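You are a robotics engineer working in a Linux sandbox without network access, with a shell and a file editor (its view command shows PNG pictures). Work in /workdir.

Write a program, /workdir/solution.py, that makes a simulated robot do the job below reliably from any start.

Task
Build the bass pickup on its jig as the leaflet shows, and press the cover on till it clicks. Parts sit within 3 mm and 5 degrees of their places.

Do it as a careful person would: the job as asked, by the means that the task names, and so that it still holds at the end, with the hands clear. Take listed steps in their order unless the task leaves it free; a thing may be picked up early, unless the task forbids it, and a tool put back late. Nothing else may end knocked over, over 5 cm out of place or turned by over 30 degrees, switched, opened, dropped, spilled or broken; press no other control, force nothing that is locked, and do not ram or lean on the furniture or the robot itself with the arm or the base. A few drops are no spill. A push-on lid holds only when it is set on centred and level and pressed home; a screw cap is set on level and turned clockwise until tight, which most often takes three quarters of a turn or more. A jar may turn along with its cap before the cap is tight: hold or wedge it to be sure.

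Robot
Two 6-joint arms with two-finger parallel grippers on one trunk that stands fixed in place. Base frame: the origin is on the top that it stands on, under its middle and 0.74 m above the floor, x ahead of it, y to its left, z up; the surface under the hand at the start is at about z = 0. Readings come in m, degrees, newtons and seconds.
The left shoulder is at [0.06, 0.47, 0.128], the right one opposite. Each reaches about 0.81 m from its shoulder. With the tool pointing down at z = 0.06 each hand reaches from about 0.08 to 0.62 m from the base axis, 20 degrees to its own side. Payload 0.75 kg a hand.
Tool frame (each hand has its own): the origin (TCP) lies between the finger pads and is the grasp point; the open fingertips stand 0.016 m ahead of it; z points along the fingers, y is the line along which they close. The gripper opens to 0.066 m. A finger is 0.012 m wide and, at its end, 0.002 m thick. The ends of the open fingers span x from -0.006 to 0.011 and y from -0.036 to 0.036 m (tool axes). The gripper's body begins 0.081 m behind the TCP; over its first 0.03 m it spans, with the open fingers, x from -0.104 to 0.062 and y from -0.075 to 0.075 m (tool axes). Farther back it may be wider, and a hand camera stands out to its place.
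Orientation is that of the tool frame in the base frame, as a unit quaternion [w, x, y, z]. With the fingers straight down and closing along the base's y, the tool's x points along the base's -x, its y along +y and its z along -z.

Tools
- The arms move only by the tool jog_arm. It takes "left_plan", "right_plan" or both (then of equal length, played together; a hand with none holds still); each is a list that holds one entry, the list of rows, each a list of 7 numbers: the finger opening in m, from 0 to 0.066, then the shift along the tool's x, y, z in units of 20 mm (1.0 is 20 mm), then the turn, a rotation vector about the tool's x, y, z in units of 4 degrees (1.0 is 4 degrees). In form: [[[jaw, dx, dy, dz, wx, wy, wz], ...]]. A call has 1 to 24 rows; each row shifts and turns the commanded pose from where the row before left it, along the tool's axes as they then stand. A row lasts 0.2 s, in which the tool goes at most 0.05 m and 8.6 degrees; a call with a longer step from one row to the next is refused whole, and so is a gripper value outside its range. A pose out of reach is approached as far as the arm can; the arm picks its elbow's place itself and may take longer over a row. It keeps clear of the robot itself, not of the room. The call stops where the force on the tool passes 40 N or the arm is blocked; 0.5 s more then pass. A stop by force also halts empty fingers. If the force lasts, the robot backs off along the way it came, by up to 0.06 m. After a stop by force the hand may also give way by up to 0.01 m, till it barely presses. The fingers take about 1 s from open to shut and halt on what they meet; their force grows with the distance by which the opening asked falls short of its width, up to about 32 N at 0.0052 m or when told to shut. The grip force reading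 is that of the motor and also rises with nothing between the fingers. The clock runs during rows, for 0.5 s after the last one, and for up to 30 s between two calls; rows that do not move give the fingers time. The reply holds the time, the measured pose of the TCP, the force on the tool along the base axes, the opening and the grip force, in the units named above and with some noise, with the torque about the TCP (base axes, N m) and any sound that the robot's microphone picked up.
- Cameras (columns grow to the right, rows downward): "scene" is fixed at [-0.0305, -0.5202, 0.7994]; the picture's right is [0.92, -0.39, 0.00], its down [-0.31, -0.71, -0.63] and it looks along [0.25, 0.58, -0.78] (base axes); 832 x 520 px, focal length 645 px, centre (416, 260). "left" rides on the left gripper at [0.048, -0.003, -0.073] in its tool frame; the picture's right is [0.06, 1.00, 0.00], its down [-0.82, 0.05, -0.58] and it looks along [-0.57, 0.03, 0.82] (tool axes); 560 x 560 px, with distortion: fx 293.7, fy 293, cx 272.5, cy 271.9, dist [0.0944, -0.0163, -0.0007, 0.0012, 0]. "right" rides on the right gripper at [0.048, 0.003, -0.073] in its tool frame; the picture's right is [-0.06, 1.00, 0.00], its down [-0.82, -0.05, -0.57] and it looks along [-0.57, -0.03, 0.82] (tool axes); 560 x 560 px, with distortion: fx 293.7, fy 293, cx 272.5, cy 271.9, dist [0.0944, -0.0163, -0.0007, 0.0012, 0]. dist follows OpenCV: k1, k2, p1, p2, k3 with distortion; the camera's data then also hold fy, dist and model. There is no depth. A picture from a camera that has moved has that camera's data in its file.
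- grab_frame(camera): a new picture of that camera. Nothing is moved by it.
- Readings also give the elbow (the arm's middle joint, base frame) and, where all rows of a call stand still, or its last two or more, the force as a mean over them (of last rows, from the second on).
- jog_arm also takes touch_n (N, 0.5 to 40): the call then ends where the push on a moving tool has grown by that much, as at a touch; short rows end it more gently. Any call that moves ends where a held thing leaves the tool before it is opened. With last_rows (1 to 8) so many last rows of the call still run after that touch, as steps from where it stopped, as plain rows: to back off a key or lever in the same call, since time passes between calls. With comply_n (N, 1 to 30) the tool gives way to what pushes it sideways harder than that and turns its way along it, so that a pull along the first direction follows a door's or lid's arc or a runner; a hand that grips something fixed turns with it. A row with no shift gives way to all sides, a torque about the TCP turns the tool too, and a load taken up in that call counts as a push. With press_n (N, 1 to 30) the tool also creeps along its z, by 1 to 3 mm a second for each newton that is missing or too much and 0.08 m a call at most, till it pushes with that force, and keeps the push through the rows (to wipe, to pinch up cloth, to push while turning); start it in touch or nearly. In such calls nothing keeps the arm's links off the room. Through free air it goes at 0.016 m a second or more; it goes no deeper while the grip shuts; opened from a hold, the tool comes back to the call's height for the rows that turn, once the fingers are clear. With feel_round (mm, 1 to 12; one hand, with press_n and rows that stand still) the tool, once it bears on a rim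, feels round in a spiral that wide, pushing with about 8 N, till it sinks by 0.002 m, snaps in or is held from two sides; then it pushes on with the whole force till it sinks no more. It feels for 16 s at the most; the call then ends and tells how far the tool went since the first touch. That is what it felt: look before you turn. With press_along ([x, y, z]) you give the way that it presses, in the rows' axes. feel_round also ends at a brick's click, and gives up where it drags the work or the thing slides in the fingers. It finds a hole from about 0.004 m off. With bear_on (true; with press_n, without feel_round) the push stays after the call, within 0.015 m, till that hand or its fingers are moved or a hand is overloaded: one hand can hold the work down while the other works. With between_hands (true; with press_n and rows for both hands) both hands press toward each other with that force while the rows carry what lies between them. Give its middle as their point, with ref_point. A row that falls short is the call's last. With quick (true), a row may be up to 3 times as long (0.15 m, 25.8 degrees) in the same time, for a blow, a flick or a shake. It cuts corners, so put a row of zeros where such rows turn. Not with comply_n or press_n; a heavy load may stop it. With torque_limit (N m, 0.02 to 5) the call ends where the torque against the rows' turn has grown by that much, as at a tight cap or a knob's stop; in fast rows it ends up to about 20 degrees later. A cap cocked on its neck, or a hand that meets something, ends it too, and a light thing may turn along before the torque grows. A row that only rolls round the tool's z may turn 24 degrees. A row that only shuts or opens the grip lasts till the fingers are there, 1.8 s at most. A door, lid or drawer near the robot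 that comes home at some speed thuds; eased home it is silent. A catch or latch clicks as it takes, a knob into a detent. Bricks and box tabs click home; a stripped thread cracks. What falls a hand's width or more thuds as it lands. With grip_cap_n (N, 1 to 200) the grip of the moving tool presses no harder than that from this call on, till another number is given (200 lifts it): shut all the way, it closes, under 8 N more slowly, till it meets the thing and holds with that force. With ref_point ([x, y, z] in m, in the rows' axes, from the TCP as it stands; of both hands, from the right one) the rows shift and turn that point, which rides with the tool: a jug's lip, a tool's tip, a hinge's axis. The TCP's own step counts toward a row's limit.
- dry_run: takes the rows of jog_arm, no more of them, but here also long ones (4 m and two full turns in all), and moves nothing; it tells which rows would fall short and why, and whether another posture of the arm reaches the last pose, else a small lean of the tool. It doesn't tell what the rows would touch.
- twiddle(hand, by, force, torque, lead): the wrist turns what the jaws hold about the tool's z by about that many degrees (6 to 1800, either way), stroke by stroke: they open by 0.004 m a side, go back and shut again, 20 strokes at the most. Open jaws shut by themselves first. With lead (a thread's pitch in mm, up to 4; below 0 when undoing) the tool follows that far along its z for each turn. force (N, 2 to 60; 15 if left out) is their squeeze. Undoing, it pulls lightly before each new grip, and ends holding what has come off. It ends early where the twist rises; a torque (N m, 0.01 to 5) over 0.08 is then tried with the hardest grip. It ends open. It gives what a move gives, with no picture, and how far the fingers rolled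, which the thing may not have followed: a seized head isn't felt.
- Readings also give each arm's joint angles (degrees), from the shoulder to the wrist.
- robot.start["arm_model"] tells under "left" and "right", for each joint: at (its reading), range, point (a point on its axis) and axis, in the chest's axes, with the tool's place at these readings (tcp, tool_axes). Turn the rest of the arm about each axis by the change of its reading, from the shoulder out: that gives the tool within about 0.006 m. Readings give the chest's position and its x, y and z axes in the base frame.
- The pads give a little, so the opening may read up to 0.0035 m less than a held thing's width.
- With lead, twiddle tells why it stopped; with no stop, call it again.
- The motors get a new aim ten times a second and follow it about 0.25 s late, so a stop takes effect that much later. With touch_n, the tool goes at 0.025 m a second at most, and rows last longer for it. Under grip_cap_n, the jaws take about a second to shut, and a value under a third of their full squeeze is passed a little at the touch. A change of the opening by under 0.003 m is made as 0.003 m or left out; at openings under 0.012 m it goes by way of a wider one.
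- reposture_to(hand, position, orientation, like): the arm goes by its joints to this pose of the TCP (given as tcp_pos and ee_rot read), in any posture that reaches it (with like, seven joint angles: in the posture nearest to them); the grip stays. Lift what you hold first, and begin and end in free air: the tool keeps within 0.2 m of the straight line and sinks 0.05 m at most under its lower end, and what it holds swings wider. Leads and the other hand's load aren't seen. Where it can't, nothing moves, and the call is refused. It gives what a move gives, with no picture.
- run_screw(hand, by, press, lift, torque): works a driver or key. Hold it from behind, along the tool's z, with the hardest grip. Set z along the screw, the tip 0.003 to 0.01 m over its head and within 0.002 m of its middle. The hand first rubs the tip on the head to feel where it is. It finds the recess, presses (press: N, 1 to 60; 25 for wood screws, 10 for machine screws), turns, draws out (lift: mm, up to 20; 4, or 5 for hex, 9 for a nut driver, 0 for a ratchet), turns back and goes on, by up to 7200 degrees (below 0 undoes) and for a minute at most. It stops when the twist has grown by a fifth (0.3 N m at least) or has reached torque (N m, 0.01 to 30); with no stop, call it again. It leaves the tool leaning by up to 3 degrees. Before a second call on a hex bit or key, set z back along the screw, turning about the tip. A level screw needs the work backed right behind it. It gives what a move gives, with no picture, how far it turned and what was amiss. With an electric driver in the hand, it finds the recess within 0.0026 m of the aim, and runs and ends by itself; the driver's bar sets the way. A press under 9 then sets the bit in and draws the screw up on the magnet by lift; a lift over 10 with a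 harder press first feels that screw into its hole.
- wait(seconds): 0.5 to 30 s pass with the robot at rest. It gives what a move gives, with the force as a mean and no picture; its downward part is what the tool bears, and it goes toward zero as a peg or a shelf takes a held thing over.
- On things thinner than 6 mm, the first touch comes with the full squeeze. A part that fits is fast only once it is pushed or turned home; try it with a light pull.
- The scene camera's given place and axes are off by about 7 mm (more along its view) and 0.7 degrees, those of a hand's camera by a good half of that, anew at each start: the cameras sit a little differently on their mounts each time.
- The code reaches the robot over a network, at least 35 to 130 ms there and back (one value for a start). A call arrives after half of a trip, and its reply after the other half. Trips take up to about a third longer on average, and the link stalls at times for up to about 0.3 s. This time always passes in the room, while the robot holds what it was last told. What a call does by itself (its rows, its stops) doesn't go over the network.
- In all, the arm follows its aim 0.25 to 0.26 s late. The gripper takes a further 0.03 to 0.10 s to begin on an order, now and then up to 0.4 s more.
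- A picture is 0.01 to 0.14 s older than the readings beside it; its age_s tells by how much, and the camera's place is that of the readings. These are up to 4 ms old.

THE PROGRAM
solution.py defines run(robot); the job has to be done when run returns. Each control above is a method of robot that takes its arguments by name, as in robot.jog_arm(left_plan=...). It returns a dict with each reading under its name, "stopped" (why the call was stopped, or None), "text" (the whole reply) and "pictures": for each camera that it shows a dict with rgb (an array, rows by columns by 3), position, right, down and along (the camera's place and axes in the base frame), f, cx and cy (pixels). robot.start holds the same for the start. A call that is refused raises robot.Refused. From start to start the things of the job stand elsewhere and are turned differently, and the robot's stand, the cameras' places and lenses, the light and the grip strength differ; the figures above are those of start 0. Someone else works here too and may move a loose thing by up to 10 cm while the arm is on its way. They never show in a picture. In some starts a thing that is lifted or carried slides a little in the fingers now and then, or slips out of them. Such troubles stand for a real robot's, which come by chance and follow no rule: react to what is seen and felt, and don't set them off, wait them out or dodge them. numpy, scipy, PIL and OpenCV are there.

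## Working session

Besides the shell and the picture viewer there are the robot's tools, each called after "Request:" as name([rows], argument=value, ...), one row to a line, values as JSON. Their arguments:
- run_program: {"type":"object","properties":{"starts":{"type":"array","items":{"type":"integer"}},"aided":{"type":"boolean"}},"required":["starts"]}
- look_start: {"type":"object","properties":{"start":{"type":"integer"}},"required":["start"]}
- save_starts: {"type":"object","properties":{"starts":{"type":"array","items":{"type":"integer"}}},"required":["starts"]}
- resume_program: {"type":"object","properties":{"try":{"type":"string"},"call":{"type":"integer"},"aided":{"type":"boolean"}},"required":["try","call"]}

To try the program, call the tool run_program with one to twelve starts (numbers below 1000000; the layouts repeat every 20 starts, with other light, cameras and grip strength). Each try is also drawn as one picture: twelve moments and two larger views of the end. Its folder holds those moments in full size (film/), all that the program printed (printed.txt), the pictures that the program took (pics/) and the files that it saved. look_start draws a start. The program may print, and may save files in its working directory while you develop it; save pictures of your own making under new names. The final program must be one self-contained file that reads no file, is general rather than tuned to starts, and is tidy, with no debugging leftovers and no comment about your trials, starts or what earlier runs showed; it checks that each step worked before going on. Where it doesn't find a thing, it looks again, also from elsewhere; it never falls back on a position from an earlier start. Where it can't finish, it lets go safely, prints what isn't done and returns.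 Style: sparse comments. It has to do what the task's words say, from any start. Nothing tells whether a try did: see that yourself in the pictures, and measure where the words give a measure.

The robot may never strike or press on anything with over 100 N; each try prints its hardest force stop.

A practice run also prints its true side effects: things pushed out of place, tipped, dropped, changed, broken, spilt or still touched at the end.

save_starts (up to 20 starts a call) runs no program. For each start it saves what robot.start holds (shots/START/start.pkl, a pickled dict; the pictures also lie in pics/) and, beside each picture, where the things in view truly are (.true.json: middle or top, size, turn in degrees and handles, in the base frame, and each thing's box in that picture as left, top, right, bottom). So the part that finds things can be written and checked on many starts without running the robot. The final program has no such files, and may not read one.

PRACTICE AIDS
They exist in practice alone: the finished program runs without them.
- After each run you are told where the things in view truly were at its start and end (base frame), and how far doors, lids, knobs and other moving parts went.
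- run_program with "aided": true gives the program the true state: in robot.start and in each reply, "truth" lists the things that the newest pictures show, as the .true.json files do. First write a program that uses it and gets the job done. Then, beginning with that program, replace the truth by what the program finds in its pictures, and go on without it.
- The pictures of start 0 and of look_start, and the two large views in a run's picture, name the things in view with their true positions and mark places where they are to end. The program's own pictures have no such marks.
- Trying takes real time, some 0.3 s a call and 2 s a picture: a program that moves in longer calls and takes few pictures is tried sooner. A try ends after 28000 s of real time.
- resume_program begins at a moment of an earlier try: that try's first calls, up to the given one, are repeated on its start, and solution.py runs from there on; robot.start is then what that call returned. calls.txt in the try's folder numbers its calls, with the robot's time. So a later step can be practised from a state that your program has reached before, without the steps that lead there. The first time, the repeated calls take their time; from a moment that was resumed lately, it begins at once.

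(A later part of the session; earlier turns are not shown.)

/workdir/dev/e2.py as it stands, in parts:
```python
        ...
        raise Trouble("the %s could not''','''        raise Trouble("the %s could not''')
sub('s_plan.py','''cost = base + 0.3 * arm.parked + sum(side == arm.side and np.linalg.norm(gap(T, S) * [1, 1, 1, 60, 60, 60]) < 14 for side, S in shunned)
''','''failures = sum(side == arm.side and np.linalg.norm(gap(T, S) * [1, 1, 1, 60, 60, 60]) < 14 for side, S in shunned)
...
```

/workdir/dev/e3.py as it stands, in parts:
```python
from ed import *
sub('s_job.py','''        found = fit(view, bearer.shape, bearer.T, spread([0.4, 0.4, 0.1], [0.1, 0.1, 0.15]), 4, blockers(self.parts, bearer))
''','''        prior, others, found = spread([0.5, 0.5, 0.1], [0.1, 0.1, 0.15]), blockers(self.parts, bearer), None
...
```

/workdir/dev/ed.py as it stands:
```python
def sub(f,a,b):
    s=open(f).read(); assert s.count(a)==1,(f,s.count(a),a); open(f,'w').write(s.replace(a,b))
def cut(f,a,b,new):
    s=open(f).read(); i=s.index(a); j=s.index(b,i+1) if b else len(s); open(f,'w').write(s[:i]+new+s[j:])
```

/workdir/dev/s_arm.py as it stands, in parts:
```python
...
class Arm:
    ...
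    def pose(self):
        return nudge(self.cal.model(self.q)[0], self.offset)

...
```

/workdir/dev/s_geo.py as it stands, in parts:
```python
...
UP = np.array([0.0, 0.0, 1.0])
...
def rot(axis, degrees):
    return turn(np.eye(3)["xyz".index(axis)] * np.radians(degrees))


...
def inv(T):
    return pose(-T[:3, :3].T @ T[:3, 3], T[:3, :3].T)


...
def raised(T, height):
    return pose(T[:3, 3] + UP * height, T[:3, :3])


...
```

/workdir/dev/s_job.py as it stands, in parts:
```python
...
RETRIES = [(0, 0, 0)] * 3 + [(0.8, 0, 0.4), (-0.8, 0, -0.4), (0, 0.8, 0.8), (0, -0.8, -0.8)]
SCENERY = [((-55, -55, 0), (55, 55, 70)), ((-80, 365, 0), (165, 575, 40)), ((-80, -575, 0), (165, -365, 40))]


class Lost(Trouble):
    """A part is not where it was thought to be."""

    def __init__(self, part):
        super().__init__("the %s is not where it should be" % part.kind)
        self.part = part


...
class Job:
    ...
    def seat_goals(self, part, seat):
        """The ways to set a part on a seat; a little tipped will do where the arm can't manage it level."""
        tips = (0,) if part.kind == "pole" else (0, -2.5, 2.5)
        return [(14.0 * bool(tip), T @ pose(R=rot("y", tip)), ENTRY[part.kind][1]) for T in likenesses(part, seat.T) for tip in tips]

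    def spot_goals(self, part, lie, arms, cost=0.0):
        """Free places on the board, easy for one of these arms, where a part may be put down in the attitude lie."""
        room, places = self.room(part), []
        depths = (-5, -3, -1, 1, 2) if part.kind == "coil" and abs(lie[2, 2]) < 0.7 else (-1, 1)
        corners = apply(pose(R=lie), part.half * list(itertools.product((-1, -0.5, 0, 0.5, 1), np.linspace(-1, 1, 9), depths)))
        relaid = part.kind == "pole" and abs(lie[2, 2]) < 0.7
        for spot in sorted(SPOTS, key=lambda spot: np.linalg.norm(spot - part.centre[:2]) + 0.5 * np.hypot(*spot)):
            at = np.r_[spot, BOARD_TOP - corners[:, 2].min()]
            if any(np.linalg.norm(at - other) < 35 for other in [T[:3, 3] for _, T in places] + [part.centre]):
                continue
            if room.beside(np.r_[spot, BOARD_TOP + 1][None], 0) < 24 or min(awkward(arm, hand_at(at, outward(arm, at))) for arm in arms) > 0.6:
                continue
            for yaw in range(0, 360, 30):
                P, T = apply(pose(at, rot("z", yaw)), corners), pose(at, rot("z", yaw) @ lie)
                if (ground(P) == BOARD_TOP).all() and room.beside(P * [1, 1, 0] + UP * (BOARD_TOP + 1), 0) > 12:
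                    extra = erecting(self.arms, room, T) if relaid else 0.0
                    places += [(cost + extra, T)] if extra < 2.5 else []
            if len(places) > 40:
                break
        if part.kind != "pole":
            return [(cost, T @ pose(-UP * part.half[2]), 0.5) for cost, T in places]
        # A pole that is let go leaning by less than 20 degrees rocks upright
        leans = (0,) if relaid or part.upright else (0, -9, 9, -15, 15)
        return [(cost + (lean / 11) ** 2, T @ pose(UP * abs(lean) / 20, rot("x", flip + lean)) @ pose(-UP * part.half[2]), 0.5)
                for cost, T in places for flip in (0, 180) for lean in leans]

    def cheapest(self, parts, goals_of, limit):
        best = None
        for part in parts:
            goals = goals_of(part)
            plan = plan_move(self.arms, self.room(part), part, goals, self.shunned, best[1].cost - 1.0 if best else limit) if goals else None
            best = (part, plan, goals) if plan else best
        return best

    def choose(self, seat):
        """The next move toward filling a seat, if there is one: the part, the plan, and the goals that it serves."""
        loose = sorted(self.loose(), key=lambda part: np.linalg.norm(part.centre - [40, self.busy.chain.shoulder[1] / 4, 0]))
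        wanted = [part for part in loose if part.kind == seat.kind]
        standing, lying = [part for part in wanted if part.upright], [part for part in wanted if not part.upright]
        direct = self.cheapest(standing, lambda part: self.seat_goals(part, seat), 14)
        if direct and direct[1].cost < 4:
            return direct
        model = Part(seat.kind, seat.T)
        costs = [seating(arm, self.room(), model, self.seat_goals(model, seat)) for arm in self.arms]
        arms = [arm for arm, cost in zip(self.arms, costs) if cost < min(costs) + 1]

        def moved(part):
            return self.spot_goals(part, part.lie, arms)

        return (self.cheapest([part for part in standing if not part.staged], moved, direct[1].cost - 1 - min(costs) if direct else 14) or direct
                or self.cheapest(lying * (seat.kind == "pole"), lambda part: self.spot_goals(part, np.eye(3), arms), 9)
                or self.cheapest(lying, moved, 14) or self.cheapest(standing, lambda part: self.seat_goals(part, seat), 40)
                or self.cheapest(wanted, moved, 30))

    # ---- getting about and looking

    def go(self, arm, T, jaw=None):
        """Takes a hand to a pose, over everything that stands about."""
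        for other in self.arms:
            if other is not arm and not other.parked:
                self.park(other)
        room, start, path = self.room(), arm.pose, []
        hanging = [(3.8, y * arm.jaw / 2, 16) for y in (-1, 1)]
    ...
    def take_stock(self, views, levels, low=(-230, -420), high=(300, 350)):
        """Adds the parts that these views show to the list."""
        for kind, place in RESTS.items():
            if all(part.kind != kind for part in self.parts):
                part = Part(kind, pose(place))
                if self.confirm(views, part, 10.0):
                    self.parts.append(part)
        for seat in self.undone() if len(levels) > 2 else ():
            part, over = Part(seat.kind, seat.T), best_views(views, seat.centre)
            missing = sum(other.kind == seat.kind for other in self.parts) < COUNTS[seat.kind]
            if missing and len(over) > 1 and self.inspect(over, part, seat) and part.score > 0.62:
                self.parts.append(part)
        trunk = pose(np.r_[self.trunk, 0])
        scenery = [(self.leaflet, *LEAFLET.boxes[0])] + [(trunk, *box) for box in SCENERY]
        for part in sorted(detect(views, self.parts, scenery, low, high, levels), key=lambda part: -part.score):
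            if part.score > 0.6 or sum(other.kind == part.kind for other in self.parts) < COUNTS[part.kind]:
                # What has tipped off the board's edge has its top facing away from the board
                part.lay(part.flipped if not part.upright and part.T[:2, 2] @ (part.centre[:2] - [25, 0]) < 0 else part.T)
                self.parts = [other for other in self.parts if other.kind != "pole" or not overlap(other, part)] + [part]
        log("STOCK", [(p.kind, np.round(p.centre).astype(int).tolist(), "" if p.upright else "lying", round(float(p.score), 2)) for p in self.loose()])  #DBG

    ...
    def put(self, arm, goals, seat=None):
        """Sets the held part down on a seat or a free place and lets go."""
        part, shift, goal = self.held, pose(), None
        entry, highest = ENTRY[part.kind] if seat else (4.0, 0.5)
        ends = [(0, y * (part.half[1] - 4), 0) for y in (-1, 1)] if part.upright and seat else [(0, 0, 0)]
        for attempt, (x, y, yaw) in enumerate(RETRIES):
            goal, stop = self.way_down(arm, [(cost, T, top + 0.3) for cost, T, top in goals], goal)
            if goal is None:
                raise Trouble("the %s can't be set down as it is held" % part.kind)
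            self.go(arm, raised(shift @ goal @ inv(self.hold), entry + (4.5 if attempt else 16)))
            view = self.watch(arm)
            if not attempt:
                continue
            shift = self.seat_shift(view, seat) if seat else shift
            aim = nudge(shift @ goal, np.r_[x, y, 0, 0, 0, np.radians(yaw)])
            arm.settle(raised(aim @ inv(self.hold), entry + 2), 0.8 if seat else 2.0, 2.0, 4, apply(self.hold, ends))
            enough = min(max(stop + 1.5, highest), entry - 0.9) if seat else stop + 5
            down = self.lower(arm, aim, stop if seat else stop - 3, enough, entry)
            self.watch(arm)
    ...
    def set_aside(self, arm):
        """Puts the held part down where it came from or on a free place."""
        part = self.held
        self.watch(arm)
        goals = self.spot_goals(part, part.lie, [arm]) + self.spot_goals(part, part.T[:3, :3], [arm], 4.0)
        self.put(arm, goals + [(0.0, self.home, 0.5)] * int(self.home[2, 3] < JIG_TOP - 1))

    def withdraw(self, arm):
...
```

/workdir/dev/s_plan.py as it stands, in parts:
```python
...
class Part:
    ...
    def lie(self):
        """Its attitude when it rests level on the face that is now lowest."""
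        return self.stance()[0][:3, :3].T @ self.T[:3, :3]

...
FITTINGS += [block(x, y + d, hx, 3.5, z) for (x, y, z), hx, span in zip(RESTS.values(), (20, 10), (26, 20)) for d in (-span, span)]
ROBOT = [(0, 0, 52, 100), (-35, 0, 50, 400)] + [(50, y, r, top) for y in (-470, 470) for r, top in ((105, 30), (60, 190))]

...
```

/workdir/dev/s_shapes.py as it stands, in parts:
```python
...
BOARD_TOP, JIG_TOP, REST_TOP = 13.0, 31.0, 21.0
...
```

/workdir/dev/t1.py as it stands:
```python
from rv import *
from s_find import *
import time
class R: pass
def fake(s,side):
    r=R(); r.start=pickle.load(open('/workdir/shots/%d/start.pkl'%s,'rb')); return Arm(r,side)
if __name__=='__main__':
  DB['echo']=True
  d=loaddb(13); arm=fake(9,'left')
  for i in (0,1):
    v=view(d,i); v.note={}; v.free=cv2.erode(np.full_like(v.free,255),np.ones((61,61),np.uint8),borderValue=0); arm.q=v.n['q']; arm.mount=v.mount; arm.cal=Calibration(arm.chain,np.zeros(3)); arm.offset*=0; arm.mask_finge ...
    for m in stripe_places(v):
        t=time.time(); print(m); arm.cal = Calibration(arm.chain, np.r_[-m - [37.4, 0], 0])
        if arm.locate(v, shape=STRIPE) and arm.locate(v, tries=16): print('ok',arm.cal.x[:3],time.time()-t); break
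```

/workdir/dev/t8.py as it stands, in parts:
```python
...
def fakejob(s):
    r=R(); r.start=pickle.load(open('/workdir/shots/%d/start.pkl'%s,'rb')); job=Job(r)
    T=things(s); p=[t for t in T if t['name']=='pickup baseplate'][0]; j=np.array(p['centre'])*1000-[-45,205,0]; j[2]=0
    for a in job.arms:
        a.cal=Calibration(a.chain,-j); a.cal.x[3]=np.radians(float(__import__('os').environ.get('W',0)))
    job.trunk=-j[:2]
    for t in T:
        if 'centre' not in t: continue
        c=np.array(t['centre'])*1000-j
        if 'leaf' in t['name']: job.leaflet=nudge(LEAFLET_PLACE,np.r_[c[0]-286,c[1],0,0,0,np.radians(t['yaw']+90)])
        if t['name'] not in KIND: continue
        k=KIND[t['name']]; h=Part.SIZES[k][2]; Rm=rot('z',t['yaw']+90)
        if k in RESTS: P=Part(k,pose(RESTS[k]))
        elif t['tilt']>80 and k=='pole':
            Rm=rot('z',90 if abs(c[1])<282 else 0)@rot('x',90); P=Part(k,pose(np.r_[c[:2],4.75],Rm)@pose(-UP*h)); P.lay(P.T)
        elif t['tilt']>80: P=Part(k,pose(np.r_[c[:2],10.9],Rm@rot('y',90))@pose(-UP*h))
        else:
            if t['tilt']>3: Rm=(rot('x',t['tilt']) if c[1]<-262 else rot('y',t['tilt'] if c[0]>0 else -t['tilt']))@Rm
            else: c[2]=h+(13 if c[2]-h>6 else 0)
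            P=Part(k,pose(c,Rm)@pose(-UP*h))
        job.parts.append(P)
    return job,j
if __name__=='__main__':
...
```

View /workdir/dev/a.png

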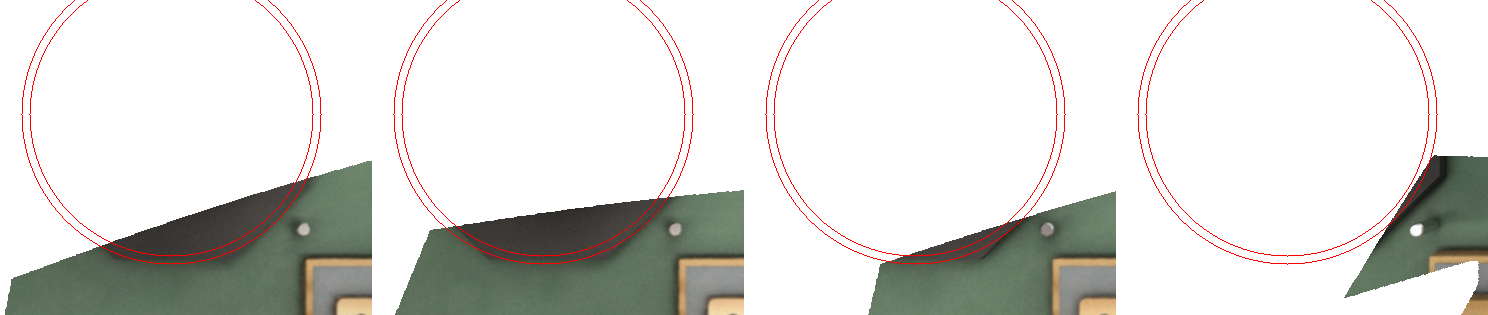

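```bash
cd /workdir/dev && cat > e4.py <<'EOF'
from ed import *
cut('s_job.py','SCENERY = [','\n\n\nclass Lost','''SCENERY = [(pose(), (-55, -55, 0), (55, 55, 70))] + [(pose((60, y, 0)), (-170, -55, 0), (55, 55, 60)) for y in (-470, 470)]
SCENERY += [(pose((70, y, 0), rot("z", a)), (-95, -41, 0), (95, 41, 16)) for y in (-470, 470) for a in (0, 45, 90, 135)]''')
sub('s_job.py','[(trunk, *box) for box in SCENERY]','[(trunk @ T, *box) for T, *box in SCENERY]')
sub('s_plan.py','[(50, y, r, top) for y in (-470, 470) for r, top in ((105, 30), (60, 190))]','[(x, y, r, top) for y in (-470, 470) for x, r, top in ((70, 100, 18), (55, 60, 190))]')
EOF
python e4.py; for w in -1.5 1.5; do W=$w python t8.py 6 7; done; python - <<'EOF'
from t8 import *
job,j=fakejob(6); a=job.arms[1]; print(np.degrees(a.chain.range))
EOF
```

```text
== 6 [251. -95.] 12
  coil   [103 215]    l cost 2.6 key [270.  -14.    0.    0.    3.2] open 34 -> [12  0 38] stop 4.3 0.6s
  pole  _[ 151 -251]  r cost 8.1 key [ 90.  -33.    0.    7.    6.7] open 22 -> [  53 -239   33] stop 0.0 6.8s
== 7 [251.   5.] 13
  pole  _[ 150 -217]  r cost 8.8 key [ 90.  -33.    0.    7.    6.7] open 22 -> [ 114 -238   33] stop 0.0 7.6s
== 6 [251. -95.] 12
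  coil   [103 215]    l cost 2.6 key [270.  -14.    0.    0.    3.2] open 34 -> [12  0 38] stop 4.3 0.6s
  pole  _[ 151 -251]  r cost 8.1 key [ 90.  -33.    0.    7.    6.7] open 22 -> [  53 -239   33] stop 0.0 6.9s
== 7 [251.   5.] 13
  pole  _[ 150 -217]  r cost 3.0 key [ 90. -18.   0.   4.   8.] open 22 -> [ 105 -240   18] stop 0.0 8.8s
  pole  _[ 115 -240]  r cost 5.2 key [ 90.  -33.    0.    0.    6.7] open 22 -> [  74 -219   33] stop 0.1 6.5s
[[-175.  175.]
 [-104.   70.]
 [   2.  178.]
 [-175.  175.]
 [-105.  126.]
 [-175.  175.]]
```

```bash
cd /workdir/dev && cat > e5.py <<'EOF'
from ed import *
cut('s_job.py','''        return (self.cheapest([part for part in standing if not part.staged], moved''','''    # ---- getting about''','''        def erected(part):
            return self.spot_goals(part, np.eye(3), arms) if part.kind == "pole" else []

        def unmoved(parts):
            return [part for part in parts if not part.staged]

        return (self.cheapest(unmoved(standing), moved, direct[1].cost - 1 - min(costs) if direct else 14) or direct
                or self.cheapest(lying, erected, 6.5) or self.cheapest(unmoved(lying), moved, 10) or self.cheapest(lying, erected, 12)
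                or self.cheapest(lying, moved, 14) or self.cheapest(standing, seated, 40) or self.cheapest(wanted, moved, 30))

''')
sub('s_job.py','''        direct = self.cheapest(standing, lambda part: self.seat_goals(part, seat), 14)
''','''
        def seated(part):
            return self.seat_goals(part, seat)

        direct = self.cheapest(standing, seated, 14)
''')
sub('s_job.py','leans = (0,) if relaid or part.upright else','leans = (0,) if relaid or part.upright and part is not self.held else')
sub('s_job.py','''        goals = self.spot_goals(part, part.lie, [arm]) + self.spot_goals(part, part.T[:3, :3], [arm], 4.0)
        self.put(arm, goals + [(0.0, self.home, 0.5)] * int(self.home[2, 3] < JIG_TOP - 1))
''','''        goals = self.spot_goals(part, part.lie, [arm]) + [(0.0, self.home, 0.5)] * int(self.home[2, 3] < JIG_TOP - 1)
        goals += [(cost, T, 10.0) for cost, T, _ in self.spot_goals(part, part.T[:3, :3], [arm], 8.0, False)]
        self.put(arm, goals)
''')
sub('s_job.py','''def spot_goals(self, part, lie, arms, cost=0.0):''','''def spot_goals(self, part, lie, arms, cost=0.0, choosy=True):''')
sub('s_job.py','''relaid = part.kind == "pole" and abs(lie[2, 2]) < 0.7
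''','''relaid = choosy and part.kind == "pole" and abs(lie[2, 2]) < 0.7
''')
sub('s_job.py','''        if part.kind != "pole":
            return [(cost, T @ pose(-UP''','''        if part.kind != "pole" or not choosy:
            return [(cost, T @ pose(-UP''')
sub('s_job.py','''            self.go(arm, raised(shift @ goal @ inv(self.hold), entry + (4.5 if attempt else 16)))
''','''            entry = max(entry, stop)
            self.go(arm, raised(shift @ goal @ inv(self.hold), entry + (4.5 if attempt else 16)))
''')
EOF
python e5.py && sed -i 's/^    return job,j$/    for x,y in eval(__import__("os").environ.get("EXTRA","[]")): job.parts.append(Part("pole",pose((x,y,0))))\n    return job,j/' t8.py && for w in -1.5 1.5; do EXTRA="[(-111,-283)]" W=$w python t8.py 6; done; W=0 python t8.py 7 15; grep -l "left the tool\|slipped" ../runs/*/dbg.txt | while read f; do echo $f; grep -B2 -A0 "left the tool\|slipped" $f | grep -v look | cut -c1-140; done
```

```text
== 6 [251. -95.] 13
  coil   [103 215]    l cost 2.6 key [270.  -14.    0.    0.    3.2] open 34 -> [12  0 38] stop 4.3 0.4s
  pole   [-111 -283]  r cost 4.7 key [27.  0.  0.  9.] open 22 -> [-12  10  33] stop 8.8 0.7s
  pole  _[ 151 -251]  r cost 1.1 key [90. -9.  0.  4.  8.] open 22 -> [  50 -149   18] stop 0.0 3.5s
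  pole  _[  55 -140]  r cost 4.8 key [90. 18.  0.  4.  8.] open 22 -> [ 76 -22  14] stop 0.0 3.5s
== 6 [251. -95.] 13
  coil   [103 215]    l cost 2.6 key [270.  -14.    0.    0.    3.2] open 34 -> [12  0 38] stop 4.3 0.4s
  pole   [-111 -283]  r cost 4.7 key [27.  0.  0.  9.] open 22 -> [-12  10  33] stop 8.8 0.8s
  pole  _[ 151 -251]  r cost 1.1 key [90. -9.  0.  4.  8.] open 22 -> [  50 -149   18] stop 0.0 4.8s
  pole  _[  55 -140]  r cost 4.8 key [90. 18.  0.  4.  8.] open 22 -> [ 76 -22  14] stop 0.0 5.0s
== 7 [251.   5.] 13
  pole  _[ 150 -217]  r cost 2.7 key [ 90. -18.   0.   4.   8.] open 22 -> [ 105 -240   18] stop 0.0 6.6s
  pole  _[ 115 -240]  r cost 5.2 key [ 90.  -33.    0.    0.    6.7] open 22 -> [  74 -219   33] stop 0.1 6.6s
== 15 [201. -45.] 13
  pole   [-127 -122]  r cost 2.7 key [-27.   0.   0.   9.] open 22 -> [-12  10  33] stop 8.8 0.5s
  pole  _[ -56 -293]  r cost 2.3 key [270.   9.   0.   4.   8.] open 22 -> [ 80 -51  18] stop 0.0 4.7s
  pole  _[ 75 -60]    r cost 5.2 key [270.  26.   0.  -7.   8.] open 22 -> [ 74 -19  33] stop 0.2 5.8s
../runs/016_start0/dbg.txt
 436.6    settle [-0.38  1.35 -1.56]
 437.5    settle [ 0.53 -0.92  2.61]
 439.6    reply: [('stopped in row 2 (left hand)', 'the held thing left the tool; the commanded pose is now the measured one')]
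 439.6 STOP left stopped in row 2 (left hand): the held thing left the tool; the commanded pose is now the measured one []
../runs/026_start70/dbg.txt
 387.8   held coil 0.97 0.97 204 [ 0.09 -0.02  0.04  0.2   0.03  0.08]
 391.5    reply: [('stopped in row 6 (left hand)', 'the held thing left the tool; the commanded pose is now the measured one')]
 391.5 STOP left stopped in row 6 (left hand): the held thing left the tool; the commanded pose is now the measured one []
../runs/026_start85/dbg.txt
 143.4   held coil 0.97 0.97 199 [ 0.31  0.01  0.12 -0.01  0.17 -0.27]
 147.3    reply: [('stopped in row 5 (left hand)', 'the held thing left the tool; the commanded pose is now the measured one')]
 147.3 STOP left stopped in row 5 (left hand): the held thing left the tool; the commanded pose is now the measured one []
../runs/028_start104/dbg.txt
 625.7   held cover 0.85 0.85 249 [ 0.08  0.02 -0.1  -0.05 -0.01 -0.07]
 629.3    reply: [('stopped in row 6 (right hand)', 'the held thing left the tool; the commanded pose is now the measured one')]
 629.3 STOP right stopped in row 6 (right hand): the held thing left the tool; the commanded pose is now the measured one []
```

```bash
cd /workdir/dev && ./mk
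```

```text
1939 ../solution.py
```

Request:
run_program(starts=[111,112,114,115,116,117,118,119,126,127])

```text
start 111: the program ran to its end; ended at 545 s after 388 calls; force stops 0; side effects: none; picture: runs/030_start111/film.png
truly, at the start (base frame, m): pickup baseplate middle [0.156, 0.11, 0.027], turned -90.0 degrees; bar magnet middle [0.231, 0.11, 0.023], turned -90.0 degrees; pickup coil middle [0.295, -0.047, 0.019], turned 132.0 degrees; pickup coil middle [0.295, 0.034, 0.019], turned 14.0 degrees; pole piece middle [0.092, -0.293, 0.01], turned -114.0 degrees; pole piece middle [0.225, -0.232, 0.023], turned 142.0 degrees; pole piece middle [0.221, 0.031, 0.023], turned 77.0 degrees; pole piece middle [0.223, -0.357, 0.023], turned 12.0 degrees; pole piece middle [0.182, -0.202, 0.023], turned 159.0 degrees; pole piece middle [0.056, -0.273, 0.01], turned -115.0 degrees; pole piece middle [0.13, -0.291, 0.023], turned -57.0 degrees; pole piece middle [0.335, -0.31, 0.023], turned -105.0 degrees; pickup cover middle [0.281, -0.275, 0.023], turned -90.0 degrees; pickup jig middle [0.201, -0.095, 0.026], turned -90.0 degrees; pickup work board middle [0.226, -0.095, 0.011], turned -90.0 degrees; bass pickup leaflet middle [0.475, -0.148, 0.133], turned -92.0 degrees
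truly, at the end (base frame, m): pickup baseplate middle [0.201, -0.094, 0.037], turned -90.0 degrees; pickup coil middle [0.19, -0.095, 0.044], turned 90.0 degrees; pole piece middle [0.19, -0.104, 0.043], turned -93.0 degrees; pole piece middle [0.213, -0.123, 0.043], turned 164.0 degrees; pole piece middle [0.19, -0.085, 0.043], turned 110.0 degrees; pole piece middle [0.19, -0.123, 0.043], turned 71.0 degrees; pole piece middle [0.213, -0.104, 0.043], turned 169.0 degrees; pole piece middle [0.19, -0.066, 0.043], turned 121.0 degrees; pole piece middle [0.213, -0.085, 0.043], turned -32.0 degrees; pole piece middle [0.213, -0.066, 0.043], turned -90.0 degrees; pickup cover middle [0.201, -0.094, 0.042], turned -90.0 degrees; flannel middle [0.315, 0.333, 0.02], its own corners [[0.31, 0.436, 0.001], [0.249, 0.326, 0.002], [0.32, 0.209, 0.014], [0.385, 0.43, 0.001]], 30% lying open; bass pickup leaflet middle [0.475, -0.148, 0.133], turned -92.0 degrees; sanding block middle [0.576, -0.545, 0.015], turned -15.0 degrees; art brush middle [0.579, -0.71, 0.125], turned 5.0 degrees; pickup work board middle [0.226, -0.095, 0.011], turned -90.0 degrees
The pickup is built and its cover has clicked on.

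start 112: the program ran to its end; ended at 491 s after 361 calls; force stops 0; side effects: none; picture: runs/030_start112/film.png
truly, at the start (base frame, m): pickup baseplate middle [0.156, 0.11, 0.027], turned -90.0 degrees; bar magnet middle [0.231, 0.11, 0.023], turned -90.0 degrees; pickup coil middle [0.281, -0.146, 0.019], turned -75.0 degrees; pickup coil middle [0.314, -0.003, 0.019], turned -90.0 degrees; pole piece middle [0.219, -0.269, 0.023], turned -19.0 degrees; pole piece middle [0.129, -0.242, 0.023], turned -118.0 degrees; pole piece middle [0.263, -0.3, 0.023], turned 13.0 degrees; pole piece middle [0.188, 0.015, 0.023], turned -175.0 degrees; pole piece middle [0.133, -0.303, 0.023], turned 41.0 degrees; pole piece middle [0.219, -0.241, 0.023], turned -164.0 degrees; pole piece middle [0.362, -0.317, 0.01], turned -16.0 degrees; pickup cover middle [0.283, -0.362, 0.023], turned -178.0 degrees; flannel middle [0.315, 0.333, 0.02], its own corners [[0.31, 0.436, 0.001], [0.249, 0.326, 0.002], [0.32, 0.209, 0.014], [0.385, 0.43, 0.001]], 30% lying open; glue bottle middle [0.586, 0.635, 0.088], turned -70.0 degrees; sanding block middle [0.576, -0.545, 0.015], turned -15.0 degrees; pickup jig middle [0.201, -0.095, 0.026], turned -90.0 degrees
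truly, at the end (base frame, m): pickup baseplate middle [0.201, -0.094, 0.037], turned -90.0 degrees; pickup coil middle [0.19, -0.094, 0.044], turned -90.0 degrees; pole piece middle [0.213, -0.104, 0.043], turned 36.0 degrees; pole piece middle [0.213, -0.065, 0.043], turned -91.0 degrees; pole piece middle [0.213, -0.085, 0.043], turned 69.0 degrees; pole piece middle [0.19, -0.123, 0.043], turned 60.0 degrees; pole piece middle [0.213, -0.123, 0.043], turned -137.0 degrees; pickup cover middle [0.201, -0.094, 0.042], turned -90.0 degrees; flannel middle [0.315, 0.333, 0.02], its own corners [[0.31, 0.436, 0.001], [0.249, 0.326, 0.002], [0.32, 0.209, 0.014], [0.385, 0.43, 0.001]], 30% lying open; sanding block middle [0.576, -0.545, 0.015], turned -15.0 degrees; glue bottle middle [0.586, 0.635, 0.088], turned -70.0 degrees; bass pickup leaflet middle [0.486, -0.095, 0.133], turned -90.0 degrees; art brush middle [0.579, -0.71, 0.125], turned 5.0 degrees; pickup work board middle [0.226, -0.095, 0.011], turned -90.0 degrees; pickup jig middle [0.201, -0.095, 0.026], turned -90.0 degrees; art brush middle [0.571, -0.743, 0.126], turned -72.0 degrees
The pickup is built and its cover has clicked on.

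start 114: the program ran to its end; ended at 571 s after 390 calls; force stops 0; side effects: none; picture: runs/030_start114/film.png
truly, at the start (base frame, m): pickup baseplate middle [0.156, 0.16, 0.027], turned -90.0 degrees; bar magnet middle [0.231, 0.16, 0.023], turned -90.0 degrees; pickup coil middle [0.329, 0.182, 0.019], turned -159.0 degrees; pickup coil middle [0.32, -0.18, 0.019], turned 175.0 degrees; pole piece middle [0.099, -0.23, 0.01], turned -161.0 degrees; pole piece middle [0.074, -0.176, 0.01], turned 23.0 degrees; pole piece middle [0.159, -0.145, 0.023], turned -105.0 degrees; pole piece middle [0.11, -0.336, 0.01], turned 134.0 degrees; pole piece middle [0.103, -0.161, 0.01], turned 162.0 degrees; pole piece middle [0.185, 0.068, 0.023], turned 72.0 degrees; pole piece middle [0.12, -0.191, 0.023], turned 33.0 degrees; pole piece middle [0.147, -0.324, 0.023], turned 13.0 degrees; pickup cover middle [0.268, -0.303, 0.023], turned -72.0 degrees; pickup jig middle [0.201, -0.045, 0.026], turned -90.0 degrees; pickup work board middle [0.226, -0.045, 0.011], turned -90.0 degrees; bass pickup leaflet middle [0.486, -0.045, 0.133], turned -90.0 degrees
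truly, at the end (base frame, m): pickup baseplate middle [0.201, -0.044, 0.037], turned -90.0 degrees; bar magnet middle [0.201, -0.043, 0.035], turned -90.0 degrees; pickup coil middle [0.213, -0.044, 0.044], turned 90.0 degrees; pickup coil middle [0.19, -0.044, 0.044], turned -90.0 degrees; pole piece middle [0.19, -0.054, 0.043], turned 90.0 degrees; pole piece middle [0.19, -0.035, 0.043], turned -60.0 degrees; pole piece middle [0.213, -0.054, 0.043], turned -76.0 degrees; pole piece middle [0.19, -0.015, 0.043], turned 120.0 degrees; pole piece middle [0.19, -0.073, 0.043], turned -143.0 degrees; pole piece middle [0.213, -0.073, 0.043], turned 96.0 degrees; pole piece middle [0.213, -0.035, 0.043], turned 2.0 degrees; pole piece middle [0.213, -0.016, 0.043], turned 30.0 degrees; pickup cover middle [0.201, -0.044, 0.042], turned -91.0 degrees; flannel middle [0.315, 0.383, 0.02], its own corners [[0.31, 0.486, 0.001], [0.249, 0.376, 0.002], [0.32, 0.259, 0.014], [0.385, 0.48, 0.001]], 30% lying open; sanding block middle [0.576, -0.495, 0.015], turned -15.0 degrees; tall glass middle [0.565, -0.673, 0.075], turned -90.0 degrees
The pickup is built and its cover has clicked on.

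start 115: the program ran to its end; ended at 653 s after 433 calls; force stops 0; side effects: none; picture: runs/030_start115/film.png
truly, at the start (base frame, m): pickup baseplate middle [0.156, 0.16, 0.027], turned -90.0 degrees; bar magnet middle [0.231, 0.16, 0.023], turned -90.0 degrees; pickup coil middle [0.322, 0.208, 0.019], turned -23.0 degrees; pickup coil middle [0.319, -0.038, 0.019], turned -118.0 degrees; pole piece middle [0.121, -0.229, 0.023], turned -166.0 degrees; pole piece middle [0.22, -0.229, 0.023], turned -123.0 degrees; pole piece middle [0.074, -0.167, 0.01], turned -26.0 degrees; pole piece middle [0.145, -0.338, 0.005], turned 0.0 degrees; pole piece middle [0.219, -0.2, 0.023], turned 135.0 degrees; pole piece middle [0.14, 0.083, 0.023], turned -5.0 degrees; pole piece middle [0.119, -0.165, 0.023], turned -8.0 degrees; pole piece middle [0.289, -0.31, 0.023], turned -143.0 degrees; pickup cover middle [0.281, -0.225, 0.023], turned -90.0 degrees; bass pickup leaflet middle [0.481, -0.06, 0.133], turned -89.0 degrees; pickup jig middle [0.201, -0.045, 0.026], turned -90.0 degrees; pickup work board middle [0.226, -0.045, 0.011], turned -90.0 degrees
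truly, at the end (base frame, m): pickup baseplate middle [0.201, -0.044, 0.037], turned -90.0 degrees; bar magnet middle [0.201, -0.044, 0.035], turned -90.0 degrees; pickup coil middle [0.213, -0.045, 0.044], turned -90.0 degrees; pickup coil middle [0.19, -0.044, 0.044], turned -90.0 degrees; pole piece middle [0.19, -0.073, 0.043], turned -153.0 degrees; pole piece middle [0.213, -0.016, 0.043], turned -80.0 degrees; pole piece middle [0.19, -0.035, 0.043], turned -95.0 degrees; pole piece middle [0.189, -0.016, 0.043], turned -180.0 degrees; pole piece middle [0.213, -0.035, 0.043], turned -180.0 degrees; pole piece middle [0.213, -0.073, 0.043], turned 61.0 degrees; pole piece middle [0.213, -0.054, 0.043], turned -61.0 degrees; pole piece middle [0.19, -0.054, 0.043], turned -92.0 degrees; pickup cover middle [0.201, -0.044, 0.042], turned -90.0 degrees; flannel middle [0.315, 0.383, 0.02], its own corners [[0.31, 0.486, 0.001], [0.249, 0.376, 0.002], [0.32, 0.259, 0.014], [0.385, 0.48, 0.001]], 30% lying open; sanding block middle [0.576, -0.495, 0.015], turned -15.0 degrees; art brush middle [0.579, -0.66, 0.125], turned 5.0 degrees
The pickup is built and its cover has clicked on.

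start 116: the program ran to its end; ended at 658 s after 457 calls; force stops 0; side effects: none; picture: runs/030_start116/film.png
truly, at the start (base frame, m): pickup baseplate middle [0.206, 0.21, 0.027], turned -90.0 degrees; bar magnet middle [0.281, 0.21, 0.023], turned -90.0 degrees; pickup coil middle [0.374, -0.117, 0.019], turned 17.0 degrees; pickup coil middle [0.374, 0.105, 0.019], turned -78.0 degrees; pole piece middle [0.163, 0.113, 0.023], turned 41.0 degrees; pole piece middle [0.151, -0.113, 0.005], turned 82.0 degrees; pole piece middle [0.148, -0.202, 0.01], turned 18.0 degrees; pole piece middle [0.302, -0.222, 0.023], turned 56.0 degrees; pole piece middle [0.25, -0.102, 0.023], turned 22.0 degrees; pole piece middle [0.278, -0.189, 0.023], turned 107.0 degrees; pole piece middle [0.115, -0.149, 0.01], turned 120.0 degrees; pole piece middle [0.206, -0.269, 0.023], turned -122.0 degrees; pickup cover middle [0.316, -0.297, 0.019], turned 125.0 degrees; pickup jig middle [0.251, 0.005, 0.026], turned -90.0 degrees; pickup work board middle [0.276, 0.005, 0.011], turned -90.0 degrees; bass pickup leaflet middle [0.536, -0.008, 0.133], turned -88.0 degrees
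truly, at the end (base frame, m): pickup baseplate middle [0.251, 0.005, 0.037], turned -90.0 degrees; pickup coil middle [0.262, 0.005, 0.044], turned 90.0 degrees; pickup coil middle [0.239, 0.005, 0.044], turned -90.0 degrees; pole piece middle [0.239, 0.014, 0.043], turned 64.0 degrees; pole piece middle [0.262, 0.034, 0.043], turned 80.0 degrees; pole piece middle [0.262, 0.014, 0.043], turned 83.0 degrees; pole piece middle [0.262, -0.024, 0.043], turned 45.0 degrees; pole piece middle [0.262, -0.005, 0.043], turned 131.0 degrees; pole piece middle [0.239, -0.005, 0.043], turned 46.0 degrees; pole piece middle [0.239, -0.024, 0.043], turned -93.0 degrees; pickup cover middle [0.251, 0.005, 0.042], turned -90.0 degrees; flannel middle [0.365, 0.433, 0.02], its own corners [[0.36, 0.536, 0.001], [0.299, 0.426, 0.002], [0.37, 0.309, 0.014], [0.435, 0.53, 0.001]], 30% lying open; sanding block middle [0.626, -0.445, 0.015], turned -15.0 degrees; art brush middle [0.621, -0.643, 0.126], turned -72.0 degrees; tall glass middle [0.615, -0.623, 0.075], turned -90.0 degrees
The pickup is built and its cover has clicked on.

start 117: the program ran to its end; ended at 513 s after 381 calls; force stops 0; side effects: none; picture: runs/030_start117/film.png
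truly, at the start (base frame, m): pickup baseplate middle [0.156, 0.16, 0.027], turned -90.0 degrees; bar magnet middle [0.231, 0.16, 0.023], turned -90.0 degrees; pickup coil middle [0.308, -0.088, 0.019], turned 16.0 degrees; pickup coil middle [0.336, -0.013, 0.019], turned -146.0 degrees; pole piece middle [0.075, -0.221, 0.01], turned -135.0 degrees; pole piece middle [0.13, -0.228, 0.023], turned -57.0 degrees; pole piece middle [0.064, -0.249, 0.01], turned 170.0 degrees; pole piece middle [0.108, -0.341, 0.01], turned 63.0 degrees; pole piece middle [0.093, -0.173, 0.01], turned 175.0 degrees; pole piece middle [0.127, -0.109, 0.023], turned 81.0 degrees; pole piece middle [0.135, -0.151, 0.023], turned -60.0 degrees; pole piece middle [0.127, -0.284, 0.023], turned 24.0 degrees; pickup cover middle [0.291, -0.233, 0.023], turned 16.0 degrees; flannel middle [0.315, 0.383, 0.02], its own corners [[0.31, 0.486, 0.001], [0.249, 0.376, 0.002], [0.32, 0.259, 0.014], [0.385, 0.48, 0.001]], 30% lying open; glue bottle middle [0.586, 0.685, 0.088], turned -70.0 degrees; bass pickup leaflet middle [0.486, -0.045, 0.133], turned -90.0 degrees
truly, at the end (base frame, m): pickup baseplate middle [0.202, -0.044, 0.037], turned -90.0 degrees; bar magnet middle [0.201, -0.045, 0.035], turned -90.0 degrees; pickup coil middle [0.213, -0.044, 0.044], turned 90.0 degrees; pickup coil middle [0.19, -0.045, 0.044], turned -90.0 degrees; pole piece middle [0.19, -0.054, 0.043], turned 166.0 degrees; pole piece middle [0.213, -0.054, 0.043], turned -29.0 degrees; pole piece middle [0.19, -0.035, 0.043], turned 91.0 degrees; pole piece middle [0.19, -0.016, 0.043], turned 58.0 degrees; pole piece middle [0.19, -0.073, 0.043], turned 116.0 degrees; pole piece middle [0.213, -0.016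, 0.043], turned 33.0 degrees; pole piece middle [0.213, -0.073, 0.043], turned -90.0 degrees; pole piece middle [0.213, -0.035, 0.043], turned 69.0 degrees; pickup cover middle [0.202, -0.044, 0.042], turned 90.0 degrees; flannel middle [0.315, 0.383, 0.02], its own corners [[0.31, 0.486, 0.001], [0.249, 0.376, 0.002], [0.32, 0.259, 0.014], [0.385, 0.48, 0.001]], 30% lying open; sanding block middle [0.576, -0.495, 0.015], turned -15.0 degrees; art brush middle [0.579, -0.66, 0.125], turned 5.0 degrees
The pickup is built and its cover has clicked on.

start 118: the program ran to its end; ended at 605 s after 431 calls; force stops 0; side effects: none; picture: runs/030_start118/film.png
truly, at the start (base frame, m): pickup baseplate middle [0.206, 0.21, 0.027], turned -90.0 degrees; bar magnet middle [0.281, 0.21, 0.023], turned -90.0 degrees; pickup coil middle [0.389, 0.208, 0.019], turned -45.0 degrees; pickup coil middle [0.36, -0.068, 0.019], turned 37.0 degrees; pole piece middle [0.134, -0.158, 0.01], turned 91.0 degrees; pole piece middle [0.167, -0.129, 0.023], turned 145.0 degrees; pole piece middle [0.128, -0.189, 0.01], turned 165.0 degrees; pole piece middle [0.151, -0.231, 0.005], turned 90.0 degrees; pole piece middle [0.274, -0.153, 0.023], turned 65.0 degrees; pole piece middle [0.225, -0.095, 0.023], turned -5.0 degrees; pole piece middle [0.124, -0.135, 0.01], turned 17.0 degrees; pole piece middle [0.325, -0.262, 0.023], turned -58.0 degrees; pickup cover middle [0.331, -0.175, 0.023], turned -90.0 degrees; pickup jig middle [0.251, 0.005, 0.026], turned -90.0 degrees; pickup work board middle [0.276, 0.005, 0.011], turned -90.0 degrees; bass pickup leaflet middle [0.536, 0.005, 0.133], turned -90.0 degrees
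truly, at the end (base frame, m): pickup baseplate middle [0.252, 0.006, 0.037], turned -90.0 degrees; bar magnet middle [0.252, 0.007, 0.035], turned -90.0 degrees; pickup coil middle [0.24, 0.005, 0.044], turned -90.0 degrees; pickup coil middle [0.263, 0.006, 0.044], turned 90.0 degrees; pole piece middle [0.24, -0.023, 0.043], turned 75.0 degrees; pole piece middle [0.263, 0.015, 0.043], turned 171.0 degrees; pole piece middle [0.24, 0.015, 0.043], turned -165.0 degrees; pole piece middle [0.24, 0.034, 0.043], turned -148.0 degrees; pole piece middle [0.263, -0.023, 0.043], turned 101.0 degrees; pole piece middle [0.263, -0.004, 0.043], turned 13.0 degrees; pole piece middle [0.263, 0.035, 0.043], turned -14.0 degrees; pickup cover middle [0.252, 0.006, 0.042], turned -90.0 degrees; art brush middle [0.629, -0.61, 0.125], turned 5.0 degrees; sanding block middle [0.626, -0.445, 0.015], turned -15.0 degrees; art brush middle [0.636, -0.62, 0.126], turned 9.0 degrees; art brush middle [0.621, -0.643, 0.126], turned -72.0 degrees
The pickup is built and its cover has clicked on.

start 119: the program ran to its end; ended at 541 s after 367 calls; force stops 0; side effects: none; picture: runs/030_start119/film.png
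truly, at the start (base frame, m): pickup baseplate middle [0.206, 0.21, 0.027], turned -90.0 degrees; bar magnet middle [0.281, 0.21, 0.023], turned -90.0 degrees; pickup coil middle [0.375, 0.239, 0.019], turned -73.0 degrees; pickup coil middle [0.37, -0.039, 0.019], turned 18.0 degrees; pole piece middle [0.218, -0.089, 0.023], turned 18.0 degrees; pole piece middle [0.182, 0.046, 0.023], turned 3.0 degrees; pole piece middle [0.254, -0.098, 0.023], turned -61.0 degrees; pole piece middle [0.29, -0.252, 0.023], turned -110.0 degrees; pole piece middle [0.12, -0.186, 0.01], turned -22.0 degrees; pole piece middle [0.171, 0.124, 0.023], turned 113.0 degrees; pole piece middle [0.106, -0.159, 0.01], turned -46.0 degrees; pole piece middle [0.175, -0.235, 0.023], turned -164.0 degrees; pickup cover middle [0.38, -0.195, 0.023], turned -3.0 degrees; pickup jig middle [0.251, 0.005, 0.026], turned -90.0 degrees; pickup work board middle [0.276, 0.005, 0.011], turned -90.0 degrees; bass pickup leaflet middle [0.536, 0.005, 0.133], turned -90.0 degrees
truly, at the end (base frame, m): pickup baseplate middle [0.251, 0.006, 0.037], turned -90.0 degrees; pickup coil middle [0.24, 0.006, 0.044], turned -90.0 degrees; pickup coil middle [0.262, 0.006, 0.044], turned 90.0 degrees; pole piece middle [0.262, -0.004, 0.043], turned 17.0 degrees; pole piece middle [0.239, 0.015, 0.043], turned 29.0 degrees; pole piece middle [0.262, -0.023, 0.043], turned -45.0 degrees; pole piece middle [0.263, 0.015, 0.043], turned -53.0 degrees; pole piece middle [0.24, -0.023, 0.043], turned -56.0 degrees; pole piece middle [0.24, -0.004, 0.043], turned 119.0 degrees; pole piece middle [0.24, 0.034, 0.043], turned -90.0 degrees; pole piece middle [0.262, 0.034, 0.043], turned -132.0 degrees;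 pickup cover middle [0.251, 0.006, 0.042], turned 90.0 degrees; flannel middle [0.365, 0.433, 0.02], its own corners [[0.36, 0.536, 0.001], [0.299, 0.426, 0.002], [0.37, 0.309, 0.014], [0.435, 0.53, 0.001]], 30% lying open; art brush middle [0.629, -0.61, 0.125], turned 5.0 degrees; sanding block middle [0.626, -0.445, 0.015], turned -15.0 degrees; art brush middle [0.636, -0.62, 0.126], turned 9.0 degrees
The pickup is built and its cover has clicked on.

start 126: the program ran to its end; ended at 624 s after 443 calls; force stops 0; side effects: none; picture: runs/030_start126/film.png
truly, at the start (base frame, m): pickup baseplate middle [0.206, 0.11, 0.027], turned -90.0 degrees; bar magnet middle [0.281, 0.11, 0.023], turned -90.0 degrees; pickup coil middle [0.378, 0.011, 0.019], turned -108.0 degrees; pole piece middle [0.241, -0.199, 0.023], turned -28.0 degrees; pole piece middle [0.117, -0.272, 0.01], turned 94.0 degrees; pole piece middle [0.196, -0.207, 0.023], turned 66.0 degrees; pole piece middle [0.14, -0.378, 0.01], turned -82.0 degrees; pole piece middle [0.143, -0.249, 0.01], turned -54.0 degrees; pole piece middle [0.174, -0.249, 0.023], turned 134.0 degrees; pole piece middle [0.152, -0.29, 0.01], turned 148.0 degrees; pole piece middle [0.402, -0.346, 0.005], turned -88.0 degrees; pickup cover middle [0.351, -0.272, 0.023], turned 38.0 degrees; flannel middle [0.365, 0.333, 0.02], its own corners [[0.36, 0.436, 0.001], [0.299, 0.326, 0.002], [0.37, 0.209, 0.014], [0.435, 0.43, 0.001]], 30% lying open; glue bottle middle [0.636, 0.635, 0.088], turned -70.0 degrees; bass pickup leaflet middle [0.531, -0.126, 0.133], turned -85.0 degrees; pickup jig middle [0.251, -0.095, 0.026], turned -90.0 degrees
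truly, at the end (base frame, m): pickup baseplate middle [0.252, -0.094, 0.037], turned -90.0 degrees; bar magnet middle [0.251, -0.093, 0.035], turned -90.0 degrees; pickup coil middle [0.263, -0.094, 0.044], turned -90.0 degrees; pickup coil middle [0.24, -0.095, 0.044], turned -90.0 degrees; pole piece middle [0.263, -0.123, 0.043], turned -23.0 degrees; pole piece middle [0.263, -0.104, 0.043], turned 72.0 degrees; pole piece middle [0.24, -0.066, 0.043], turned -104.0 degrees; pole piece middle [0.263, -0.085, 0.043], turned 150.0 degrees; pole piece middle [0.24, -0.123, 0.043], turned -149.0 degrees; pole piece middle [0.24, -0.085, 0.043], turned 124.0 degrees; pickup cover middle [0.252, -0.094, 0.042], turned 90.0 degrees; flannel middle [0.365, 0.333, 0.02], its own corners [[0.36, 0.436, 0.001], [0.299, 0.326, 0.002], [0.37, 0.209, 0.014], [0.435, 0.43, 0.001]], 30% lying open; bass pickup leaflet middle [0.531, -0.126, 0.133], turned -85.0 degrees; pickup work board middle [0.276, -0.095, 0.011], turned -90.0 degrees; sanding block middle [0.626, -0.545, 0.015], turned -15.0 degrees; pickup jig middle [0.251, -0.094, 0.026], turned -90.0 degrees
The pickup is built and its cover has clicked on.

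start 127: the program ran to its end; ended at 615 s after 429 calls; force stops 0; side effects: none; picture: runs/030_start127/film.png
truly, at the start (base frame, m): pickup baseplate middle [0.206, 0.21, 0.027], turned -90.0 degrees; bar magnet middle [0.281, 0.21, 0.023], turned -90.0 degrees; pickup coil middle [0.387, 0.261, 0.019], turned 40.0 degrees; pickup coil middle [0.367, -0.148, 0.019], turned 117.0 degrees; pole piece middle [0.175, -0.111, 0.023], turned 95.0 degrees; pole piece middle [0.165, -0.136, 0.023], turned -13.0 degrees; pole piece middle [0.259, 0.106, 0.023], turned -97.0 degrees; pole piece middle [0.401, -0.212, 0.005], turned -89.0 degrees; pole piece middle [0.28, -0.173, 0.023], turned -65.0 degrees; pole piece middle [0.107, -0.163, 0.01], turned 68.0 degrees; pole piece middle [0.139, -0.191, 0.01], turned 159.0 degrees; pole piece middle [0.164, -0.266, 0.023], turned 22.0 degrees; pickup cover middle [0.314, -0.295, 0.019], turned 127.0 degrees; pickup jig middle [0.251, 0.005, 0.026], turned -90.0 degrees; bass pickup leaflet middle [0.525, -0.006, 0.133], turned -91.0 degrees; pickup work board middle [0.276, 0.005, 0.011], turned -90.0 degrees
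truly, at the end (base frame, m): pickup baseplate middle [0.251, 0.006, 0.037], turned -90.0 degrees; pickup coil middle [0.239, 0.006, 0.044], turned -90.0 degrees; pickup coil middle [0.262, 0.006, 0.044], turned 90.0 degrees; pole piece middle [0.262, -0.004, 0.043], turned 105.0 degrees; pole piece middle [0.262, 0.015, 0.043], turned 10.0 degrees; pole piece middle [0.24, -0.004, 0.043], turned -120.0 degrees; pole piece middle [0.239, 0.034, 0.043], turned 58.0 degrees; pole piece middle [0.262, -0.023, 0.043], turned -41.0 degrees; pole piece middle [0.239, 0.015, 0.043], turned 28.0 degrees; pole piece middle [0.262, 0.034, 0.043], turned -176.0 degrees; pole piece middle [0.24, -0.023, 0.043], turned 57.0 degrees; pickup cover middle [0.251, 0.006, 0.042], turned -90.0 degrees; flannel middle [0.365, 0.433, 0.02], its own corners [[0.36, 0.536, 0.001], [0.299, 0.426, 0.002], [0.37, 0.309, 0.014], [0.435, 0.53, 0.001]], 30% lying open; sanding block middle [0.626, -0.445, 0.015], turned -15.0 degrees; tall glass middle [0.615, -0.623, 0.075], turned -90.0 degrees
The pickup is built and its cover has clicked on.
```

```bash
cd /workdir/dev; cp ../solution.py good_030.py; mkdir -p src030 && cp s_*.py src030/; ./trb 30 | grep -v "press \|REAL" | cut -c1-120; grep -h "heard" ../runs/030*/dbg.txt | cut -c1-100 | sort | uniq -c | sort -rn | head -30; ls ../runs/030_start111; cat ../runs/030_start111/printed.txt
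```

```text
== 111
== 112
== 114
== 115
== 116
 170.2 TROUBLE the coil is not where it should be
 422.5 TROUBLE the pole is not where it should be
== 117
== 118
== 119
== 126
 401.8 STOP right None ["row 14 (row 14: the arm would meet the robot's body; short by 0.005 m and 1.0 degrees)"]
 401.8 TROUBLE the right arm was stopped
== 127
      1  647.0    reply: [('heard', 'snap')]
      1  642.9    reply: [('heard', 'snap')]
      1  615.3    reply: [('heard', 'snap')]
      1  605.2    reply: [('heard', 'snap')]
      1  594.8    reply: [('heard', 'snap')]
      1  561.1    reply: [('heard', 'snap')]
      1  535.2    reply: [('heard', 'snap')]
      1  531.1    reply: [('heard', 'snap')]
      1  503.5    reply: [('heard', 'snap')]
      1  481.7    reply: [('heard', 'snap')]
calls.txt
db.pkl
dbg.txt
film
film.png
pics
printed.txt
solution.py
The pickup is built and its cover has clicked on.
```

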